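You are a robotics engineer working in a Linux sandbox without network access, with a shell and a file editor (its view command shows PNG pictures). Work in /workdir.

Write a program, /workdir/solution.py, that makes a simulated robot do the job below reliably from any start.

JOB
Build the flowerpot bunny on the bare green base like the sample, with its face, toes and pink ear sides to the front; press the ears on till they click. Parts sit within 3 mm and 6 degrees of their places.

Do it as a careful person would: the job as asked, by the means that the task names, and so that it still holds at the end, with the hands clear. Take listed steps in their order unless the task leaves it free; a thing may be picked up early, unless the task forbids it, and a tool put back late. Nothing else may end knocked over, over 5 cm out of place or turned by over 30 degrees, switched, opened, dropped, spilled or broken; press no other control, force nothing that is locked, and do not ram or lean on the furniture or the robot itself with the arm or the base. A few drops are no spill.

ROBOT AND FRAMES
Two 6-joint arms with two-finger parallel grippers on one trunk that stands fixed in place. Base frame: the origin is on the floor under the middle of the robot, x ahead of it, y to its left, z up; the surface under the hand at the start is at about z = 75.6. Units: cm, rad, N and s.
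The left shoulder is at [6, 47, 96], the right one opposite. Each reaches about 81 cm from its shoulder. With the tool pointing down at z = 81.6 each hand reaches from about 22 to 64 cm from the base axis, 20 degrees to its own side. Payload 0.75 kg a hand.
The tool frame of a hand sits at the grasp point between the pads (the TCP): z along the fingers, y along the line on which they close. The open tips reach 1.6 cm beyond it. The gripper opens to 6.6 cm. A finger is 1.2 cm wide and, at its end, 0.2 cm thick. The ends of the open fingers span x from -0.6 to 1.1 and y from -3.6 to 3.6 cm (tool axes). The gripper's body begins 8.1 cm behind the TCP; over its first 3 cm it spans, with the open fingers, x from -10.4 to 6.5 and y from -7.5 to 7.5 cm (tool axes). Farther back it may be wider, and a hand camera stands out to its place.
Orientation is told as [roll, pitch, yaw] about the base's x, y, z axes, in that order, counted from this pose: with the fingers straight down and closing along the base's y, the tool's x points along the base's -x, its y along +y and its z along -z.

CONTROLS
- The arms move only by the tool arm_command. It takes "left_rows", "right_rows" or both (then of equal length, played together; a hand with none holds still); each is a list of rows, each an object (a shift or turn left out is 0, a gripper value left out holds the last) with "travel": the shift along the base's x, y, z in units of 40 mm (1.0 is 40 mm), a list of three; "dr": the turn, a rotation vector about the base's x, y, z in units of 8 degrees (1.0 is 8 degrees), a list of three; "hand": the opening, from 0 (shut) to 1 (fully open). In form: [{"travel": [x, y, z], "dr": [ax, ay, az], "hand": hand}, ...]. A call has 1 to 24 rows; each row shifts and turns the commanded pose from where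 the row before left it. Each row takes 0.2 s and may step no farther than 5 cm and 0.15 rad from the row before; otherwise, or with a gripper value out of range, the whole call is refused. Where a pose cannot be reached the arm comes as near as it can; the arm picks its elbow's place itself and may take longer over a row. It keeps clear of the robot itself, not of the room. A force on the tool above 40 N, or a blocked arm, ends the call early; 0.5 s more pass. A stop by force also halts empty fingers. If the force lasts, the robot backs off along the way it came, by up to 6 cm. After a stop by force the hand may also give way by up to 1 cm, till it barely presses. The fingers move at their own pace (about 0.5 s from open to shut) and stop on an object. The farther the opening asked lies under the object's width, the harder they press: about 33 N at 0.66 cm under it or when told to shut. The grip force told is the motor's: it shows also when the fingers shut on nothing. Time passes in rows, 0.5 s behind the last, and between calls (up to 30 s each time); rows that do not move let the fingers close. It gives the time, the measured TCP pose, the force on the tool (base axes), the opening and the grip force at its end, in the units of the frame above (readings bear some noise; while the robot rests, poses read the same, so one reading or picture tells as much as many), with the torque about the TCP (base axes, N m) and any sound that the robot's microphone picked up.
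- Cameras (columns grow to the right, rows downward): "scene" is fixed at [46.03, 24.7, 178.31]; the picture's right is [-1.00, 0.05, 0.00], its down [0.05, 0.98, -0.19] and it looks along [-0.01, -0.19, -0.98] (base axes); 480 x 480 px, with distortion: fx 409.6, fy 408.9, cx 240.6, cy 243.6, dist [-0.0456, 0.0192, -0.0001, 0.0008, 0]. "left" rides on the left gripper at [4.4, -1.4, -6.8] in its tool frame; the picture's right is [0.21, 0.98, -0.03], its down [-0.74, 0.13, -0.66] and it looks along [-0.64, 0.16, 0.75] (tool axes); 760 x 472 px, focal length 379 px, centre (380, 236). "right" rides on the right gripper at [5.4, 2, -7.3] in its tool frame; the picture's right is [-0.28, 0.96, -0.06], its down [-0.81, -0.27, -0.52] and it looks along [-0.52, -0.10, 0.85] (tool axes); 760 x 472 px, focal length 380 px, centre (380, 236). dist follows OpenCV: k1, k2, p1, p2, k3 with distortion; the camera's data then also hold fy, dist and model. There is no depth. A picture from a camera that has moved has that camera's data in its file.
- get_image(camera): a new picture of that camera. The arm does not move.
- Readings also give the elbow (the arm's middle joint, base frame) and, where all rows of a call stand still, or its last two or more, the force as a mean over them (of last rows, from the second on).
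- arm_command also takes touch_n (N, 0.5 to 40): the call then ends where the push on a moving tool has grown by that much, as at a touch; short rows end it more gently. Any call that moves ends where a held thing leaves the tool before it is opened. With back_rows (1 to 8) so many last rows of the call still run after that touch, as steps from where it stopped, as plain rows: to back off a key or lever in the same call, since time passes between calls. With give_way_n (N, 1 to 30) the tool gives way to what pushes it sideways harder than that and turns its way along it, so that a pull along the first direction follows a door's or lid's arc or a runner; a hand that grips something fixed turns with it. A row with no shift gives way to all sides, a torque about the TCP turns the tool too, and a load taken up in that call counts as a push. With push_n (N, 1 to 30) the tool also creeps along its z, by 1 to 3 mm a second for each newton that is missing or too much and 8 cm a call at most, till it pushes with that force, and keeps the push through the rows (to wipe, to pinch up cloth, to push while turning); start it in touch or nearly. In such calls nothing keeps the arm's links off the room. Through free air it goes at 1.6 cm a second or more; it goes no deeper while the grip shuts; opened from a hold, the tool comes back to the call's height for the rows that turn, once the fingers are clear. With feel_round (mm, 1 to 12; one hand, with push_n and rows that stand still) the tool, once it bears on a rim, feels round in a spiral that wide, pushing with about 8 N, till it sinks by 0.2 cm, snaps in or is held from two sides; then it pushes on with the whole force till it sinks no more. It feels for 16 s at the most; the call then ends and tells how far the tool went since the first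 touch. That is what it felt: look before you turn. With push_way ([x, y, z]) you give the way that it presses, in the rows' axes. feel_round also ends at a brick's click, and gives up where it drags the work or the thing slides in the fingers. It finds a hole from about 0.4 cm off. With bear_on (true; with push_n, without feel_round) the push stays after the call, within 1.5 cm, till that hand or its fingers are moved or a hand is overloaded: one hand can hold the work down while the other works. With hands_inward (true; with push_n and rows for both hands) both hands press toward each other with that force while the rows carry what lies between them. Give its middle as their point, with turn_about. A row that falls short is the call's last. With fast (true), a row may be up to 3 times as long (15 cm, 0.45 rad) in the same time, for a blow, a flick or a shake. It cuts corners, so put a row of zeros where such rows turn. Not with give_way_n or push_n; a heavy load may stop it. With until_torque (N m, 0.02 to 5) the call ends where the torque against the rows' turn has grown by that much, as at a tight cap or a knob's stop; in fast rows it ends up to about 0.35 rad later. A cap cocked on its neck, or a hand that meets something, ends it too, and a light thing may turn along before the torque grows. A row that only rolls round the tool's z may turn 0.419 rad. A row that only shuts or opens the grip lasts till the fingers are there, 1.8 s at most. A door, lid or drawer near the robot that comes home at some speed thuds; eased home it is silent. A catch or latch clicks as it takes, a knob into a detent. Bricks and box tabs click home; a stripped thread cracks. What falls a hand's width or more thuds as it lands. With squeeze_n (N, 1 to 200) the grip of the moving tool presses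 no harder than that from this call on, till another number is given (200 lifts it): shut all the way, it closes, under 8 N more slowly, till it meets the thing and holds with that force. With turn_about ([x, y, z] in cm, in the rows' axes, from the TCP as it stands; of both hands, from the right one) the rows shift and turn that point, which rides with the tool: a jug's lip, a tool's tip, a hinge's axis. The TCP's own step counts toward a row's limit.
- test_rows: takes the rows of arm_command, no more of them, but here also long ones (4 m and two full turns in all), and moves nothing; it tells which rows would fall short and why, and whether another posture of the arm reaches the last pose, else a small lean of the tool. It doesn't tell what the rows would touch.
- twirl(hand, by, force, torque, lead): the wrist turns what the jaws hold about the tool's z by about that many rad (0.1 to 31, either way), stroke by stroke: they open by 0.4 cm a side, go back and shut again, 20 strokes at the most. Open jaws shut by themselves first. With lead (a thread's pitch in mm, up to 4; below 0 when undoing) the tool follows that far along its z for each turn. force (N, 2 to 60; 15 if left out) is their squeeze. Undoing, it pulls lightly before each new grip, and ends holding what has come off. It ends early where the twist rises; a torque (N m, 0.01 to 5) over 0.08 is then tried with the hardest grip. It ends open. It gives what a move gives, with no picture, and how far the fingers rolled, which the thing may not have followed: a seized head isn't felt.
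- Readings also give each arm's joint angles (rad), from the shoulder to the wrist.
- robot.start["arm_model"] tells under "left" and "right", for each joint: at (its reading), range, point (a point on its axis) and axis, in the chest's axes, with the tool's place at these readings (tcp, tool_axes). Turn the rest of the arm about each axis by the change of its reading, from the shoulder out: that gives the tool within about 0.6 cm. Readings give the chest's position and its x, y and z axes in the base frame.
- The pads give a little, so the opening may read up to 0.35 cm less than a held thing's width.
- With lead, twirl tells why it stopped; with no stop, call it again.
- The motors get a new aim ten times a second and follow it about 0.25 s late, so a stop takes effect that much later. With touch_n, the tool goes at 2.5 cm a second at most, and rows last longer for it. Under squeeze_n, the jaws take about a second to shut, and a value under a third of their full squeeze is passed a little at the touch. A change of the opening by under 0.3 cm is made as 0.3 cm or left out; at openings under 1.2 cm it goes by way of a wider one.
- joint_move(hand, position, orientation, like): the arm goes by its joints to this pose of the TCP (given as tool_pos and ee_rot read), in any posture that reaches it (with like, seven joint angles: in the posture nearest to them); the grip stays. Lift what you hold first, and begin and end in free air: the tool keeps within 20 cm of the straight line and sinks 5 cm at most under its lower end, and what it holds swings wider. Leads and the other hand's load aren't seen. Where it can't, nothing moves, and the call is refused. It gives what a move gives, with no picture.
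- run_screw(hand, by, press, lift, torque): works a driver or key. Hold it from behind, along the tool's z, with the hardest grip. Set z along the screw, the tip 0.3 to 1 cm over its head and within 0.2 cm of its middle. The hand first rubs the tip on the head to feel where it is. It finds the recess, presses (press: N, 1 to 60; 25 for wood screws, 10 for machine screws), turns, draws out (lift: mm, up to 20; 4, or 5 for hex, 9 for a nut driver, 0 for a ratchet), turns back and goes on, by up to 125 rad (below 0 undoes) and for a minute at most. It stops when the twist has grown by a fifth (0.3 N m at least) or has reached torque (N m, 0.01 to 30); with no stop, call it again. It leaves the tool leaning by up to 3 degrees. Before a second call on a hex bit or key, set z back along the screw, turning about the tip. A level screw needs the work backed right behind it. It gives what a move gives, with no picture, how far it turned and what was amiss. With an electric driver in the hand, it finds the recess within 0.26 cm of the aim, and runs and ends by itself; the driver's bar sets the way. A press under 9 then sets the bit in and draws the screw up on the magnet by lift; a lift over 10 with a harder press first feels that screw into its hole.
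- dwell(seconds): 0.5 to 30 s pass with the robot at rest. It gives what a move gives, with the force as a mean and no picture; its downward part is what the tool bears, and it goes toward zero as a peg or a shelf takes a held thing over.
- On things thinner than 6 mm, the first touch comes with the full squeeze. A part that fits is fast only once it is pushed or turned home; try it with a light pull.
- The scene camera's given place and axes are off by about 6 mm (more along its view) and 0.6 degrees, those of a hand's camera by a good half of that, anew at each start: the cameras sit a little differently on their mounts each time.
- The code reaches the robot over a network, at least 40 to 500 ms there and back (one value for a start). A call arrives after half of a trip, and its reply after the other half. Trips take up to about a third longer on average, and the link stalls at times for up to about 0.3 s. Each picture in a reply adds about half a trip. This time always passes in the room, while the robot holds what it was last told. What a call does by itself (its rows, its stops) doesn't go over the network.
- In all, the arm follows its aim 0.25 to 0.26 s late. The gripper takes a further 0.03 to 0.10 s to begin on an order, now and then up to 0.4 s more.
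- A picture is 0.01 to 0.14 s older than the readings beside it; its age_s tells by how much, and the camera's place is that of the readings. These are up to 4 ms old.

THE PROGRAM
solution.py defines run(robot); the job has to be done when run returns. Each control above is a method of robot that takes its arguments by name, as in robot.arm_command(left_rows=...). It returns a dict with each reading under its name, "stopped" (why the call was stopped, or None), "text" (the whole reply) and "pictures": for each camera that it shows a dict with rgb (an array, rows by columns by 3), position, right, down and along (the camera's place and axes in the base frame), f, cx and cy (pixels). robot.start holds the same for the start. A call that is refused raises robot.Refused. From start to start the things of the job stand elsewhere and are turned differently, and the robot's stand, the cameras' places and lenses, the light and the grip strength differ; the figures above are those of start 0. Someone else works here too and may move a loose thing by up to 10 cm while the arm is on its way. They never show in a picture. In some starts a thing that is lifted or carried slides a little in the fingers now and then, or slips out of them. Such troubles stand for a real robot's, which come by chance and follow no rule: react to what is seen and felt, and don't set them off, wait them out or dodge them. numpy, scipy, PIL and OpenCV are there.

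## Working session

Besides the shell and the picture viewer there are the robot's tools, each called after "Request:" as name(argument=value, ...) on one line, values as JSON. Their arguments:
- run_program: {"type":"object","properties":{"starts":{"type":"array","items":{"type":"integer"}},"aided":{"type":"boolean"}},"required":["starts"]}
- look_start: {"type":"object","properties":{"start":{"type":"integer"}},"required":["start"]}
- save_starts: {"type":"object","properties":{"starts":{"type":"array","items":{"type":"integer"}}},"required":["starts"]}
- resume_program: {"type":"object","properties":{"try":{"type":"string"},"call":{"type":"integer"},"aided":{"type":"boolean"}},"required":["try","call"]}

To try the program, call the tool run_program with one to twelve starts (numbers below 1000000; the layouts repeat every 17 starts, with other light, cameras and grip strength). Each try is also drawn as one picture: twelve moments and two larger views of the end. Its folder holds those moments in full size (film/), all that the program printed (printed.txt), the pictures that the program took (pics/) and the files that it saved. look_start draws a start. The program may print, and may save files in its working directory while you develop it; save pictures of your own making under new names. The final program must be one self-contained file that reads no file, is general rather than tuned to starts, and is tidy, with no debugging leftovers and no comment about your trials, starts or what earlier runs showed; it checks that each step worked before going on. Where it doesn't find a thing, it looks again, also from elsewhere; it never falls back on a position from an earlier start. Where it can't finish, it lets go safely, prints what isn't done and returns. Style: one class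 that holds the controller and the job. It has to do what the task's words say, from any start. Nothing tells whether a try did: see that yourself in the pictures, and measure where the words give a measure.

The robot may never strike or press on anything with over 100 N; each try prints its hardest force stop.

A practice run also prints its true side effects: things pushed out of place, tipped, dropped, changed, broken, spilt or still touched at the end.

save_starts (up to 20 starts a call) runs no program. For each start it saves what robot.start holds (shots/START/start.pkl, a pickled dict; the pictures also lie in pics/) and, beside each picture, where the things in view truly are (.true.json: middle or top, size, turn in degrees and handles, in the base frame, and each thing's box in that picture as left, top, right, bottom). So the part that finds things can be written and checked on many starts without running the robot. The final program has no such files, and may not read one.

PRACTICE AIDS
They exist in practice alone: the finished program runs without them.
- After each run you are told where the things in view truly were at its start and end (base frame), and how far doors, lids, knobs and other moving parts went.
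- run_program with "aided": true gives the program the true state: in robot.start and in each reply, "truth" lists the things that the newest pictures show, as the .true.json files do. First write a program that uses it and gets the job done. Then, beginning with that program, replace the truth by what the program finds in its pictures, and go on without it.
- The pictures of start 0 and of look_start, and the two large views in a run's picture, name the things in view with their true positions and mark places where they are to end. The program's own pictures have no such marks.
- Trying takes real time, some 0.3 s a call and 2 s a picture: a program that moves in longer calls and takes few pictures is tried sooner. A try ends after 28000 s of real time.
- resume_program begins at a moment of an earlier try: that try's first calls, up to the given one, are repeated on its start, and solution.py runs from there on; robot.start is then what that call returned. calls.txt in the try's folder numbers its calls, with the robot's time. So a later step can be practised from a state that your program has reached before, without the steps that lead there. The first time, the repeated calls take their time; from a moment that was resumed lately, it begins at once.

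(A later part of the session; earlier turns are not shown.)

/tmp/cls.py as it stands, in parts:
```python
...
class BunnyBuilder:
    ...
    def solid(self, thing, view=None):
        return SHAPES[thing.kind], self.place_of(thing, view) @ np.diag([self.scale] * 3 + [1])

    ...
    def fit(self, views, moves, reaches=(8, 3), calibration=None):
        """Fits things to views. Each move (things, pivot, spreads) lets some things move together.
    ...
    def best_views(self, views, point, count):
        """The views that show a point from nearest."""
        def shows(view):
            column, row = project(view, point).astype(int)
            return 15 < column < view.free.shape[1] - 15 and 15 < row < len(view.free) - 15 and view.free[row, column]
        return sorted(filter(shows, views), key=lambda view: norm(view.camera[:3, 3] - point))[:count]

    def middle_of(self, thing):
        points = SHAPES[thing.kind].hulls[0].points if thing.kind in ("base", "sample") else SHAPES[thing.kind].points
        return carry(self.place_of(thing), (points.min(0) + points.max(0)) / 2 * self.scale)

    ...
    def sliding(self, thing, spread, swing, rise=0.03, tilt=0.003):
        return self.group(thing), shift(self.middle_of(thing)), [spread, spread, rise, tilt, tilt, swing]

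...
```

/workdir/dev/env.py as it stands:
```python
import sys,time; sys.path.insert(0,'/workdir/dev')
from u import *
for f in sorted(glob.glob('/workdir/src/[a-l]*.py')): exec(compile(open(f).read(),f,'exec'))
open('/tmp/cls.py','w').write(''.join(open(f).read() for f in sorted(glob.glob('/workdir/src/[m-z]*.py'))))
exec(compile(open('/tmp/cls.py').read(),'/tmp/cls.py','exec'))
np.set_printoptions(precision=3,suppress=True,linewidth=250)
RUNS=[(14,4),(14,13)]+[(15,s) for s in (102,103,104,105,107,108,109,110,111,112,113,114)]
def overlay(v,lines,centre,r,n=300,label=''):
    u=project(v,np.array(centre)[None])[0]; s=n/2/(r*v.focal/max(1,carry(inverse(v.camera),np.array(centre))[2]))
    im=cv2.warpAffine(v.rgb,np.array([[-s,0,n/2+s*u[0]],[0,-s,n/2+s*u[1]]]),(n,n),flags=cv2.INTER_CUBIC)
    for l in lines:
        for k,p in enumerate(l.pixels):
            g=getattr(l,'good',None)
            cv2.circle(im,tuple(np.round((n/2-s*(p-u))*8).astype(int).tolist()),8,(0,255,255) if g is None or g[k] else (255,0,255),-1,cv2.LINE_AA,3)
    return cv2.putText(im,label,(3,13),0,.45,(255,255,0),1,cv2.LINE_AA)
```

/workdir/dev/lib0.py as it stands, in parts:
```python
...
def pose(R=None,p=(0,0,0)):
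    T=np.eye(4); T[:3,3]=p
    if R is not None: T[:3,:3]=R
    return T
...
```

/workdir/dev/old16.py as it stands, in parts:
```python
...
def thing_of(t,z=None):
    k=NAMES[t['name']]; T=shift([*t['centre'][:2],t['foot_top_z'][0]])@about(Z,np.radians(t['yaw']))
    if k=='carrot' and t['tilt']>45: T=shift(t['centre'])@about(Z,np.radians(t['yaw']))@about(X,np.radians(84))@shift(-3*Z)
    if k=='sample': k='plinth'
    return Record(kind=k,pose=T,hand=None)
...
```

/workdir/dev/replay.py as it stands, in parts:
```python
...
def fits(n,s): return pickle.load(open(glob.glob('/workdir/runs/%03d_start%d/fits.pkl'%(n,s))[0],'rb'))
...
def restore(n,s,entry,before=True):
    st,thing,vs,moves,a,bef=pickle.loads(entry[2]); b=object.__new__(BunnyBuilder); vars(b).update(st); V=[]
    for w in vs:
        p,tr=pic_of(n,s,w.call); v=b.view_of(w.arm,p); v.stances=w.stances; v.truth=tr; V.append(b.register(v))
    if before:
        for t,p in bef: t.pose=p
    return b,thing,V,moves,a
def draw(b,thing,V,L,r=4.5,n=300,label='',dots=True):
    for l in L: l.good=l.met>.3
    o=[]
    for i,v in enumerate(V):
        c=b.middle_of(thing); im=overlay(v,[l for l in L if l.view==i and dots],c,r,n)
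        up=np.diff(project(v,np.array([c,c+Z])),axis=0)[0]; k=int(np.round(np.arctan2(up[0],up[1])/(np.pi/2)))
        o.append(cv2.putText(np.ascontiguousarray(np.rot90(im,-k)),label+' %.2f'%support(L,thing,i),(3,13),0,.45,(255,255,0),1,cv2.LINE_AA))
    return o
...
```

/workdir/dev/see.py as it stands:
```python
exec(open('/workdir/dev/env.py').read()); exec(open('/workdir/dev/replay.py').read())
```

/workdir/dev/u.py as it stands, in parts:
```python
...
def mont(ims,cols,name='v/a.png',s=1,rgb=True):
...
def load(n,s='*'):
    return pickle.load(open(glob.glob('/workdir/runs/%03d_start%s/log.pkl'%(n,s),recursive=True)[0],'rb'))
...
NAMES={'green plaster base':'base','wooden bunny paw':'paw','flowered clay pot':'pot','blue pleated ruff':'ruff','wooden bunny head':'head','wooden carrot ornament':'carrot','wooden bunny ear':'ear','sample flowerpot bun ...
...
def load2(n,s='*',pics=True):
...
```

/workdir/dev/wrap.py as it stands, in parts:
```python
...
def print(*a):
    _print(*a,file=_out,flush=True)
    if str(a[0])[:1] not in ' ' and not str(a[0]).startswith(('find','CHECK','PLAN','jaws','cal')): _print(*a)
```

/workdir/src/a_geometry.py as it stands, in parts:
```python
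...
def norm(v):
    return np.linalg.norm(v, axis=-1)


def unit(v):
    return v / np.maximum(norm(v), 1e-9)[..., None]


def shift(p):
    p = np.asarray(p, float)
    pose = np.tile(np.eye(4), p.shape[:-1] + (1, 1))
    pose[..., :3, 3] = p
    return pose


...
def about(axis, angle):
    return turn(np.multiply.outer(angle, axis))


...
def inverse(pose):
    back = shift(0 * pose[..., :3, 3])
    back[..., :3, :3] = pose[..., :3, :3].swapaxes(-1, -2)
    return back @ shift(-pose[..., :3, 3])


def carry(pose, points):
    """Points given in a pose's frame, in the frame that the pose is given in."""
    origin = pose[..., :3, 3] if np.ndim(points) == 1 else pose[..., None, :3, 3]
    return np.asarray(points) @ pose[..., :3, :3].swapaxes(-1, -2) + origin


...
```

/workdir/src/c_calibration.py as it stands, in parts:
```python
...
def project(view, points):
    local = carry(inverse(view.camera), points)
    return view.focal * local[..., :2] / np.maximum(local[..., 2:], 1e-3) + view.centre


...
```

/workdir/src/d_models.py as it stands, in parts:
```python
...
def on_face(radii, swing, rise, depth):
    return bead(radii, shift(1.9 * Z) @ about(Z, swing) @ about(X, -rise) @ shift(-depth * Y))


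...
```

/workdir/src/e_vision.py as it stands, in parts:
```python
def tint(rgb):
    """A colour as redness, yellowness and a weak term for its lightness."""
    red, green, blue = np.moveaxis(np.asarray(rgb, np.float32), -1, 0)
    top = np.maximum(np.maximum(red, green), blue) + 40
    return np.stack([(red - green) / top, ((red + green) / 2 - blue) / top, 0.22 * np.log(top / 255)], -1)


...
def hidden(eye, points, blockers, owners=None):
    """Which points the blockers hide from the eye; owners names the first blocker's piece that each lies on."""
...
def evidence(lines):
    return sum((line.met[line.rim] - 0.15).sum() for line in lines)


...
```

```bash
cd /workdir && for s in 104 105 110 113; do echo == $s; sed -n '/SEATED head/,$p' runs/020_start$s/out.txt | grep 'SOUND\|PRESS\|SEATED\|home\|PLAN\|down\|Setback' | cut -c1-110 | head -24; done; cat > dev/yaws.py <<'EOF'
exec(open('dev/env.py').read())
n,s,a=map(int,sys.argv[1:4]); L=load2(n,s,False); last=None
for i in range(a,len(L)):
    T=L[i][2].get('truth')
    if not T or L[i][0]!='get_image': continue
    B=[t for t in T if NAMES.get(t['name'])=='base']
    if not B: continue
    F=inverse(thing_of(B[0])) if 0 else inverse(shift([*B[0]['centre'][:2],B[0]['foot_top_z'][0]])@about(Z,np.radians(B[0]['yaw'])))
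    o=' '.join('%s %s y%.0f t%s |'%(NAMES[t['name']],carry(F,t['centre']).round(1),(t['yaw']-B[0]['yaw']+180)%360-180,t.get('tilt',0)) for t in T if NAMES.get(t['name']) in('head','ear') and norm(carry(F,t['centre'])[:2])<4)
    if o!=last: print(i,B[0]['yaw'],o)
    last=o
EOF
python3 dev/yaws.py 20 110 270
```

```text
== 104
  SEATED head [-0.079  0.034 -0.081 -0.01  -0.006  0.048]
PLAN 6 ear right 0.55
  down [0.34 0.12 0.25] [-8.0, -6.7, 3.9]
  down [ 0.1   0.07 -0.08] [-6.3, -5.3, 3.2]
  down [ 0.04 -0.02 -0.67] [-8.6, -8.0, -1.4]
  PRESS 5 [-0.005 -0.165  0.48   0.002 -0.001  0.003] [4.3, 2.8, 8.2]
  SOUND heard snap
  PRESS 10 [ 0.025 -0.133  0.261  0.005  0.003 -0.001] [-7.9, -7.9, 18.5]
  PRESS 15 [ 0.035 -0.125  0.239  0.002  0.002 -0.002] [-3.8, -6.5, 23.5]
  PRESS 20 [-0.025 -0.125  0.141 -0.     0.001  0.003] [-6.2, -7.0, 27.7]
  PRESS 25 [-0.05  -0.227 -0.833 -0.01   0.012  0.001] [-1.3, -2.4, 27.8]
  PRESS 30 [-0.091 -0.288 -0.883 -0.016  0.012  0.002] [3.0, 1.0, 24.6]
  home [-0.13 -0.31 -0.76] [-1.0, -1.6, -4.1]
  SEATED ear [-0.015 -0.017  0.03   0.004 -0.005  0.031]
PLAN 7 ear left 2.37
  down [ 0.06 -0.01 -0.57] [13.2, -7.0, -2.1]
  PRESS 5 [ 0.006 -0.047  0.13  -0.006 -0.006 -0.004] [-6.6, 5.3, 9.1]
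  PRESS 10 [ 0.038 -0.057  0.08  -0.005 -0.     0.002] [2.8, -0.5, 16.5]
  SOUND heard snap
  PRESS 15 [ 0.041 -0.036 -0.017 -0.008  0.001  0.001] [-6.9, 6.2, 22.3]
  PRESS 20 [ 0.061 -0.045 -0.027 -0.007  0.006  0.003] [0.7, 0.3, 26.6]
  PRESS 25 [ 0.056 -0.019 -0.151 -0.     0.002  0.001] [0.6, 0.3, 24.3]
  PRESS 30 [ 0.01   0.035 -0.508  0.012 -0.011 -0.004] [6.7, -4.4, 27.9]
  home [ 0.04  0.08 -0.45] [11.0, -5.4, -2.3]
== 105
  SEATED head [ 0.049 -0.041 -0.059 -0.001  0.001  0.002]
PLAN 6 ear right 0.4
Setback: the ear is not where it was
PLAN 6 ear right 0.49
  down [ 0.02 -0.05 -0.68] [9.2, 5.2, -0.8]
  PRESS 5 [ 0.02  -0.104  0.022  0.003  0.001 -0.   ] [-3.3, -2.3, 8.5]
  PRESS 10 [ 0.111 -0.017 -0.008  0.005 -0.001  0.001] [-7.7, -6.8, 14.9]
  SOUND heard snap
  PRESS 15 [ 0.112 -0.055 -0.126  0.004  0.003 -0.001] [0.8, -1.6, 21.6]
  PRESS 20 [ 0.038 -0.085 -0.126 -0.004 -0.004  0.003] [4.6, 2.4, 18.9]
  PRESS 25 [ 0.177 -0.764 -3.207 -0.046  0.03  -0.003] [5.4, 2.9, 17.4]
  PRESS 30 [ 0.122 -0.785 -3.189 -0.052  0.02   0.002] [7.5, 6.6, 10.9]
  home [ 0.09 -0.99 -2.91] [2.4, 0.8, -3.6]
Setback: the ear is not where it should be
PLAN 5 head right 1.35
Setback: the ear is not where it should be
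== 110
  SEATED head [ 0.1   -0.054 -0.076  0.005  0.005 -0.122]
PLAN 6 ear left 0.76
  down [-0.24 -0.06 -0.57] [8.1, -6.5, -1.9]
  PRESS 5 [-0.08  -0.144 -0.053 -0.012 -0.     0.006] [5.7, -5.9, 10.4]
  SOUND heard snap
  PRESS 10 [-0.101 -0.114 -0.113 -0.009  0.001  0.003] [-2.0, 0.3, 11.7]
  PRESS 15 [-0.053 -0.126 -0.133 -0.003  0.005  0.001] [-3.1, 2.1, 17.9]
  PRESS 20 [-0.132 -0.015 -0.155 -0.003 -0.004 -0.002] [4.3, -6.7, 18.6]
  PRESS 25 [-0.071  0.148 -1.194  0.014  0.01  -0.004] [-4.1, 2.8, 21.7]
  PRESS 30 [-0.101  0.178 -1.214  0.016  0.012 -0.004] [-0.7, -0.5, 21.0]
  home [-0.07  0.17 -1.17] [3.1, -2.4, -3.7]
  SEATED ear [-0.033  0.038 -0.     0.006  0.008  0.006]
PLAN 7 ear right 3.3
PLAN 7 ear left 1.56
  down [ 0.01 -0.05 -0.61] [-6.4, 4.1, 2.1]
  PRESS 5 [ 0.019 -0.014  0.068 -0.004 -0.     0.001] [-1.2, 1.9, 10.6]
  PRESS 10 [ 0.031  0.016  0.038 -0.007 -0.002  0.001] [-3.1, 2.3, 17.3]
  SOUND heard snap
  PRESS 15 [ 0.09  -0.015 -0.031 -0.004 -0.001 -0.002] [-7.7, 7.5, 20.3]
  PRESS 20 [ 0.072  0.034 -0.431 -0.001  0.006  0.002] [-0.1, -0.1, 26.6]
  PRESS 25 [ 0.02   0.132 -0.564  0.009  0.003 -0.001] [3.9, -0.2, 24.2]
  PRESS 30 [-0.04   0.319 -1.016  0.021  0.001 -0.004] [-0.5, 0.0, 24.5]
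  home [-0.05  0.4  -1.  ] [1.3, -0.3, -1.8]
  SEATED ear [-0.017 -0.006  0.024 -0.007  0.005 -0.006]
== 113
  SEATED head [ 0.062  0.041 -0.03  -0.004  0.005  0.012]
PLAN 6 ear right 2.01
  down [-0.    0.05 -0.63] [-10.2, -7.4, 2.1]
  PRESS 5 [ 0.1    0.112  0.116  0.006 -0.     0.003] [-2.2, -1.3, 8.8]
  PRESS 10 [ 0.028 -0.027  0.084  0.001 -0.004  0.001] [9.6, 5.8, 8.5]
  SOUND heard snap
  PRESS 15 [ 0.079  0.023 -0.054  0.006 -0.    -0.003] [0.0, -1.3, 21.7]
  PRESS 20 [ 0.079 -0.006 -0.144  0.005  0.002 -0.005] [-3.4, -3.1, 25.2]
  PRESS 25 [ 0.029 -0.136 -0.543 -0.005  0.004 -0.001] [-5.1, -5.1, 27.1]
  PRESS 30 [ 0.029 -0.176 -0.604 -0.009  0.006 -0.002] [-4.0, -1.8, 24.8]
  home [-0.04 -0.18 -0.31] [-3.8, -3.4, -4.6]
  SEATED ear [ 0.035 -0.002  0.042 -0.005  0.001  0.023]
PLAN 7 ear left 1.92
  down [ 0.01 -0.03 -0.6 ] [9.2, -7.1, -1.5]
  PRESS 5 [ 0.028  0.024  0.155 -0.001 -0.004 -0.001] [8.4, -4.2, 4.1]
  SOUND heard snap
  PRESS 10 [ 0.058 -0.001  0.05  -0.007 -0.003  0.001] [-2.4, 3.3, 17.1]
  PRESS 15 [ 0.1   -0.038  0.05  -0.003  0.002 -0.004] [-2.9, 5.1, 20.8]
  PRESS 20 [ 0.029  0.023  0.044  0.001 -0.003 -0.003] [7.0, -4.5, 19.8]
  PRESS 25 [-0.006  0.218 -1.301  0.017  0.008 -0.008] [1.9, -1.1, 25.8]
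  PRESS 30 [-0.046  0.281 -1.391  0.018  0.008 -0.004] [12.1, -8.2, 25.2]
  home [-0.1   0.4  -1.38] [1.7, -1.9, -3.1]
Setback: the ear is not where it should be
PLAN 5 head left 0.92
272 -84.0 
275 -84.0 head [-0.2  1.5 14.8] y2 t0 |
278 -84.0 head [-0.1  1.2 13.2] y2 t0 |
281 -84.0 head [ 0.   1.2 12.3] y1 t0 |
288 -84.0 head [-0.3  1.  10.6] y-4 t8 |
293 -84.0 head [0.  1.1 9.7] y-8 t0 |
313 -84.0 head [0.  1.1 9.7] y-8 t0 | ear [ 1.1  1.1 18.2] y1 t1 |
315 -84.0 head [0.  1.1 9.7] y-8 t0 | ear [ 1.   1.1 16.4] y0 t2 |
318 -84.0 head [0.  1.1 9.7] y-8 t0 | ear [ 1.   0.9 15.3] y1 t1 |
323 -84.0 head [-0.1  1.1  9.8] y-13 t3 | ear [ 1.   0.7 14.4] y2 t3 |
332 -84.0 head [0.  1.1 9.7] y-18 t1 | ear [ 0.9  0.8 14.1] y2 t1 |
337 -84.0 head [0.  1.1 9.7] y-19 t0 | ear [ 1.   0.8 14.1] y2 t0 |
380 -84.0 head [0.  1.1 9.7] y-19 t0 | ear [ 1.   0.8 14.1] y2 t0 | ear [-1.   1.4 20.5] y0 t2 |
383 -84.0 head [0.  1.1 9.7] y-19 t0 | ear [ 1.   0.8 14.1] y2 t0 | ear [-0.8  1.4 16.4] y0 t1 |
387 -84.0 head [0.  1.1 9.7] y-19 t0 | ear [ 1.   0.8 14.1] y2 t0 | ear [-0.9  1.5 15.3] y0 t1 |
392 -84.0 head [0.  1.1 9.7] y-19 t1 | ear [ 1.   0.9 14.1] y2 t1 | ear [-0.9  1.5 14.2] y1 t0 |
393 -84.0 head [0.  1.1 9.7] y-19 t0 | ear [ 1.   0.8 14. ] y1 t0 | ear [-0.9  1.5 14.2] y1 t0 |
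401 -84.0 head [-0.1  1.1  9.8] y-19 t3 | ear [ 0.6  0.8 14.2] y1 t3 | ear [-1.3  1.4 14.1] y0 t3 |
406 -84.0 head [0.  1.1 9.7] y-19 t0 | ear [ 1.   0.8 14.1] y1 t0 | ear [-0.9  1.5 14.1] y0 t0 |
```

```bash
cd /workdir && for s in 104 105 113; do echo == $s; python3 dev/yaws.py 20 $s 230 | sed 's/\[[^]]*\]//g; s/head//; s/ear//g; s/  */ /g' | tr '\n' ';'; done; grep -n -B3 -A16 'ear is not where it was' runs/020_start105/out.txt | cut -c1-120 | head -24
```

```text
== 104
231 -107.0 ;265 -106.0 y-1 t0 |;268 -106.0 y0 t0 |;271 -106.0 y0 t0 |;276 -109.0 y3 t0 |;299 -109.0 y3 t0 | y-1 t1 |;301 -109.0 y3 t0 | y-1 t1 |;304 -109.0 y3 t0 | y0 t1 |;305 -109.0 y3 t0 | y0 t1 |;308 -109.0 y3 t0 | y3 t1 |;312 -109.0 y3 t0 | y3 t3 |;313 -109.0 y3 t0 | y3 t3 |;318 -109.0 y4 t0 | y2 t0 |;323 -109.0 y4 t0 | y4 t3 |;327 -109.0 y8 t0 | y3 t0 |;336 -109.0 y8 t1 | y4 t1 |;341 -109.0 y8 t0 | y4 t0 |;364 -109.0 y8 t0 | y0 t3 | y4 t0 |;366 -109.0 y8 t0 | y1 t2 | y4 t0 |;369 -109.0 y8 t0 | y2 t1 | y4 t0 |;370 -109.0 y8 t0 | y2 t1 | y4 t0 |;373 -109.0 y8 t0 | y1 t1 | y3 t0 |;382 -109.0 y7 t1 | y1 t1 | y3 t1 |;387 -109.0 y7 t0 | y1 t0 | y3 t0 |;== 105
230 -79.0 ;255 -78.0 y1 t0 |;257 -78.0 y1 t0 |;260 -78.0 y1 t0 |;265 -78.0 y2 t0 |;354 -78.0 y2 t0 | y1 t2 |;356 -78.0 y2 t0 | y1 t1 |;359 -78.0 y2 t0 | y0 t1 |;363 -78.0 y2 t0 | y0 t0 |;372 -77.0 y1 t3 | y0 t3 |;381 -77.0 y2 t3 | y1 t3 |;385 -77.0 y2 t3 | y1 t3 |;406 -77.0 y2 t3 | y1 t3 |;408 -77.0 y8 t9 | y8 t9 |;410 -77.0 y9 t8 | y9 t8 |;411 -77.0 y9 t7 | y9 t8 |;== 113
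230 -86.0 ;251 -86.0 y-180 t0 |;253 -86.0 y179 t0 |;254 -86.0 y179 t0 |;256 -86.0 y-180 t0 |;257 -86.0 y179 t0 |;262 -87.0 y-179 t1 |;267 -87.0 y-179 t0 |;285 -87.0 y-179 t0 | y-1 t1 |;287 -87.0 y-179 t0 | y0 t1 |;290 -87.0 y-179 t0 | y0 t1 |;291 -87.0 y-179 t0 | y0 t1 |;297 -87.0 y-179 t0 | y0 t1 |;306 -87.0 y-179 t2 | y0 t2 |;311 -87.0 y-178 t0 | y1 t0 |;331 -87.0 y-178 t0 | y1 t1 | y1 t0 |;333 -87.0 y-178 t0 | y1 t1 | y1 t0 |;336 -87.0 y-178 t0 | y1 t1 | y1 t0 |;340 -87.0 y-178 t0 | y0 t1 | y0 t0 |;349 -87.0 y-178 t2 | y3 t2 | y1 t2 |;350 -87.0 y-178 t3 | y3 t2 | y1 t3 |;358 -86.0 y-179 t3 | y2 t3 | y0 t3 |;383 -86.0 y-179 t3 | y2 t3 | y0 t3 |;385 -86.0 y178 t1 | y-2 t2 | y-4 t1 |;394 -86.0 y179 t3 | y-1 t3 | y-3 t3 |;424 -86.0 y179 t4 | y-1 t4 | y-2 t4 |;231-  creep 1 0.03
232-  277 confirm ear support [0.26] all 0.26 moved [-0.02  0.03 -0.03] [ 0.5  0.5 -0.1]
233-  277 confirm ear support [0.25] all 0.25 moved [-0.02  0.03 -0.04] [ 0.6  0.5 -0.4]
234:Setback: the ear is not where it was
235-CHECKPOINT 277 t 481.3
236-  travel left cost 1.5 2 [ 0.2 -0.1  1.6  0.   1.3  0. ]
237-  travel right cost 1.3 4 [ 0.2 -0.1  1.6  0.   1.3  0. ]
238-  travel left cost 0.4 2 [ 0.28  0.1   1.36 -0.3   1.46 -1.12]
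239-  travel left cost 0.2 2 [ 0.27  0.27  1.17 -0.28  1.84 -0.41]
240-  travel left cost 0.7 2 [ 0.48  0.33  1.27 -0.09  1.15 -2.53]
241-  travel left cost 0.4 2 [ 0.97  0.53  1.16 -0.89  1.61 -2.32]
242-  travel left cost 0.6 2 [ 0.9   0.48  1.05 -0.04  0.88 -1.92]
243-  travel left cost 0.3 2 [ 1.18  0.2   1.47 -0.7   0.87 -1.91]
244-  travel left cost 1.1 2 [0.82 0.31 1.26 0.67 1.27 0.71]
245-  travel left cost 0.2 2 [0.79 0.39 1.05 0.4  1.66 1.03]
246-  travel left cost 0.4 2 [0.76 0.31 1.31 0.58 0.81 1.6 ]
247-  travel left cost 0.5 2 [ 0.81 -0.04  1.6   0.19  1.27  1.97]
248-  travel left cost 0.6 2 [ 0.16 -0.17  1.96  0.64  0.98  2.21]
249-  travel left cost 0.7 2 [0.42 0.09 1.39 0.21 1.88 0.58]
250-  travel left cost 0.4 2 [ 0.2 -0.1  1.6  0.   1.3  0. ]
```

```bash
cd /workdir && grep 'find head' runs/020_start113/out.txt | head -1 | cut -c1-60; cat > /tmp/a.py <<'EOF'
exec(open('dev/env.py').read())
M={'head':[(on_face((1,1,1),s*.379,.245,2.55).mean(0),unit(on_face((1,1,1),s*.379,.245,2.5).mean(0)-1.9*Z)) for s in(1,-1)],'ear':[((0,-.5,z),-Y) for z in (2,3,4)],'paw':[((0,.4,1.43),Z),((0,.15,1.43),Z)]}
for r in RUNS:
    b,V=pickle.load(open(f'/tmp/stock_{r[1]}.pkl','rb')); o=[]
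    for t in b.things:
        if t.kind in('head','ear'):
            near=b.best_views(V,b.middle_of(t),8); p0=t.pose; ev=[]; cs=[]
            for a in (0,np.pi):
                t.pose=p0@about(Z,a); ev.append(evidence(b.fit(near,[b.sliding(t,.1,.15,.1)],(4,3)))); c=[]
                for v in b.best_views(V,b.middle_of(t),26):
                    P=carry(b.solid(t)[1],np.array([m[0] for m in M[t.kind]])); N=np.array([m[1] for m in M[t.kind]])@t.pose[:3,:3].T; u=project(v,P).round().astype(int).clip(0,[759,471])
                    ok=((unit(v.camera[:3,3]-P)*N).sum(1)>.25)&~hidden(v.camera[:3,3],P,v.blockers+[(*b.solid(x),0) for x in b.things if x is not t])
                    c+=list((v.rgb[u[:,1],u[:,0]]*v.arm.balance)[ok])
                c=np.reshape(c,(-1,3)); x=c[:,1]/255 if t.kind=='head' else tint(c)[:,0]-.6*tint(c)[:,1]
                cs.append('%2d:%3.0f'%(len(c),100*np.median(x) if len(c) else 0))
            t.pose=p0; o.append('%s %3.0f/%3.0f %s %s'%(t.kind[0],ev[0]-ev[1],ev[0],*cs))
        if t.kind=='paw':
            near=b.best_views(V,b.middle_of(t),8); p0=t.pose; ev=[]
            for a in (0,np.pi): t.pose=p0@about(Z,a); ev.append(evidence(b.fit(near,[b.sliding(t,.1,.15,.1)],(4,3))))
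            o.append('p %3.0f'%(ev[0]-ev[1]))
    print('%3d'%r[1],*o,sep=' | ')
EOF
OMP_NUM_THREADS=1 python3 /tmp/a.py
```

```text
find head ['0.65/0.59'] others ['0.17/0.32', '0.14/0.30', '0
  4 | h   8/306  3: 36 13: 91 | p  38 | p  35 | e  14/ 80  0:  0  3: -2 | e   9/ 62  0:  0 15: -1
 13 | h  20/332 17: 18  3: 60 | p  50 | p  25 | e  11/ 94  0:  0 19: -2 | e  22/ 92  9: 23 15: -8
102 | h  15/332  3: 44 13: 83 | p  54 | p  44 | e  30/110  8: 26  3: -5 | e  11/ 55  3: 18  0:  0
103 | h  14/323 14: 38  4: 67 | p  28 | p  36 | e  26/105  9: 26 21: -5 | e  53/126 18: 23  9: -3
104 | h  17/374  4: 12 19: 82 | p  56 | p  38 | e  28/131  9: 26 12: -7 | e  16/100  3: 25  0:  0
105 | h  40/431 22: 21  5: 53 | p  58 | p  95 | e   9/ 62 12: 18 11: -2 | e  14/ 87  0:  0 12: -6
107 | h  37/350 21: 17  2: 34 | p  48 | p  48 | e  16/ 81  3: 20 18: -1 | e  20/ 75  3: 14 18: -1
108 | h  29/374 15: 26  4: 66 | p  22 | p  51 | e  19/ 74  0:  0 21: -5 | e  14/ 67  0:  0  8: -3
109 | h  28/365 22: 26  2: 52 | p  27 | p  67 | e  53/146 21: 18  3: -5 | e  21/104  0:  0 15: -2
110 | h  15/366  5: 11 13: 85 | p  65 | p  70 | e  22/ 77  9: 22 15: -7 | e  23/ 73 15: 22  6: -7
111 | h  36/299  6: 21  8: 78 | p  33 | p  28 | e  32/132  5: 27  0:  0 | e   8/102  3: 24 12: -2
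112 | h  27/375  9: 20  7: 50 | p 113 | p  56 | e  42/103 16: 24  6: -3 | e  30/ 88  6: 25  6: -9
113 | h   7/270  7: 30  9: 94 | p  57 | p  51 | e  21/109  8: 19  3: -1 | e  25/ 96 18: 24  9: -2
114 | h  17/375  9: 17  4: 57 | p  70 | p  55 | e   9/133  6: 19 12: -2 | e  45/144  9: 24  3: -2
```

```bash
cd /workdir && grep -h 'SEATED\|home' runs/020_*/out.txt | paste - - 2>/dev/null | grep -v ' ear' | sed 's/\[-\?[0-9.]*,[^]]*\]//; s/  */ /g' | awk -F'SEATED' '{print $2,$1}' | sort | head -26; for s in 104 105 110 113; do grep -h 'down\|PLAN' runs/020_start$s/out.txt | awk '/PLAN/{printf " %s",$3} /down/{printf "."}'; echo; done; cat > /tmp/a.py <<'EOF'
import re,glob,collections,numpy as np,sys
D=collections.defaultdict(list)
for f in glob.glob('runs/%s_*/out.txt'%sys.argv[1]):
    for l in open(f):
        m=re.match(r'\s+\d+ (\w+) (\w+) support \[(.*?)\]',l)
        if m:
            for i,x in enumerate(m[3].split(',')): D[m[2],m[1]+str(i)].append(float(x))
for k in sorted({k for k,_ in D}): print(k,*['%s %d/%d'%(t,*100*np.percentile(v,[0,50])) for (kk,t),v in sorted(D.items()) if kk==k])
EOF
cp /tmp/a.py dev/supports.py; python3 dev/supports.py 020
```

```text
  home [ 0.09 -0.99 -2.91] 	 home [ 0.11 -0.11 -0.03] [6.3, -7.9, -0.4]
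 carrot [ 0.015 0.03 0.095 -0.005 0.002 0.004]  home [ 0.13 -0.13 0.01] 	 
 carrot [ 0.135 0.091 0.093 0.009 -0.02 -0.012]	 home [ 0.11 -0.09 0.11]   
 carrot [-0.07 0.03 0.058 -0.014 -0.003 -0.013]	 home [ 0.11 -0.01 -0.07]   
 carrot [-0.075 0.007 0.018 0.007 -0.001 0.003]  home [ 0.03 0.18 -0.01] 	 
 head [ 0.049 -0.041 -0.059 -0.001 0.001 0.002]  home [ 0.12 -0.09 -0.01] 	 
 head [ 0.062 0.041 -0.03 -0.004 0.005 0.012]	 home [-0.04 -0.18 -0.31]   
 head [ 0.1 -0.054 -0.076 0.005 0.005 -0.122]	 home [-0.07 0.17 -1.17]   
 head [-0.079 0.034 -0.081 -0.01 -0.006 0.048]  home [ 0.15 0.04 -0.12] 	 
 paw [ 0.015 -0.08 -0.007 -0.011 0.017 0.007]	 home [0.21 0.22 0.15]   
 paw [ 0.02 -0.004 0.019 -0.002 -0.004 0.007]  home [ 0.05 -0.01 0.01] 	 
 paw [ 0.023 0.045 -0.006 -0.006 0.001 -0.012]	 home [ 0.02 -0.01 -0.03]   
 paw [ 0.042 -0.013 0.023 0.003 -0.005 0.001]  home [ 0.07 -0.13 -0. ] 	 
 paw [ 0.047 0.059 0.009 0.002 -0.013 -0.012]	 home [ 0.18 -0.07 0.07]   
 paw [ 0.049 0.06 0.017 0.013 -0.008 0.006]  home [0.04 0.05 0.02] 	 
 paw [ 0.05 -0.053 0.002 -0.003 -0.007 -0. ]  home [ 0.07 -0.07 0.04] 	 
 paw [ 0.053 -0.039 0.048 0.001 0.002 0.009]	 home [ 0.05 -0.15 0.03]   
 pot [ 0.029 -0.022 0.011 0.003 0.01 -0.049]	 home [0.39 0.11 0.07]   
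 pot [ 0.043 -0.05 -0.066 0.003 -0.007 -0.035]  home [ 0.05 -0.03 -0.06] 	 
 pot [-0.004 -0.068 -0.046 0.006 -0.003 0.024]  home [ 0.05 -0.06 0.05] 	 
 pot [-0.019 -0.048 -0.016 0.004 -0.001 -0.025]	 home [ 0.11 -0.13 -0.11]   
 ruff [ 0.013 -0.038 -0.042 -0.004 0.015 -0.04 ]  home [ 0.25 -0.03 -0.09] 	 
 ruff [ 0.025 -0.095 -0.089 0.009 0.014 0.001]	 home [ 0.43 0.01 -0.33]   
 ruff [-0.006 -0.043 -0.01 0.009 0.044 -0.012]	 home [ 0.18 -0.15 0.2 ]   
 ruff [-0.038 -0.047 -0.067 -0.022 -0.03 -0.03 ]  home [ 0.18 -0.09 -0.22] 	 
 paw. paw. carrot carrot. pot. ruff. head. ear... ear.
 paw. paw. carrot. pot. ruff.... head. ear ear. head
 paw. paw. carrot carrot. pot. ruff. head. ear. ear ear.
 paw. paw. carrot carrot. pot. ruff. head. ear. ear. head head
base confirm0 38/59
carrot confirm0 55/69 held0 36/49 seated0 0/59 seated1 32/62 sight0 36/47 sight1 27/56
ear confirm0 16/49 held0 9/39 seated0 32/37 seated1 44/55 sight0 9/36 sight1 2/42
head confirm0 55/65 held0 32/51 seated0 59/64 seated1 48/61 sight0 32/51 sight1 14/60
paw confirm0 44/57 held0 41/53 seated0 54/61 seated1 35/52 sight0 44/53 sight1 28/47
pot confirm0 42/50 held0 32/50 seated0 35/53 seated1 36/40 sight0 28/47 sight1 22/42
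ruff confirm0 41/49 held0 46/53 seated0 40/40 seated1 27/32 sight0 47/50 sight1 8/10
```

```bash
cd /workdir && grep -h 'sight ruff' runs/020_start10[45]/out.txt | head -6 | cut -c1-100; cat > /tmp/a.py <<'EOF'
exec(open('dev/env.py').read()); exec(open('dev/replay.py').read())
ims=[]
for s in (104,105,113):
    e=[e for e in fits(20,s) if e[1]=='sight' and pickle.loads(e[2])[1].kind=='ruff'][0]
    b,t,V,moves,a=restore(20,s,e); L=b.fit(V,moves,*a); ims+=draw(b,t,V,L,3.3,330,str(s))[s!=104:]
for e in [e for e in fits(20,105) if e[0] in(274,277)][:2]:
    b,t,V,moves,a=restore(20,105,e); L=b.fit(V,moves,*a); ims+=draw(b,t,V,L,3.8,330,str(s))
mont(ims,3)
EOF
python3 /tmp/a.py
```

```text
  236 sight ruff support [0.55, 0.28] all 0.49 moved [ 0.02 -0.01  0.02] [ 0.3 -0.  -0. ]
  239 sight ruff support [0.53, 0.29] all 0.49 moved [ 0.01 -0.    0.03] [0. 0. 0.]
  245 sight ruff support [0.5, 0.3] all 0.52 moved [ 0.04 -0.01 -0.07] [0.  0.7 0. ]
  202 sight ruff support [0.51, 0.09] all 0.50 moved [ 0.01 -0.01 -0.01] [0.1 0.1 0.1]
  205 sight ruff support [0.51, 0.13] all 0.50 moved [ 0.02 -0.01 -0.05] [-0.2  0.4 -0.3]
  210 sight ruff support [0.52, 0.09] all 0.50 moved [ 0.   -0.01 -0.01] [-0.   0.2 -0. ]
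```

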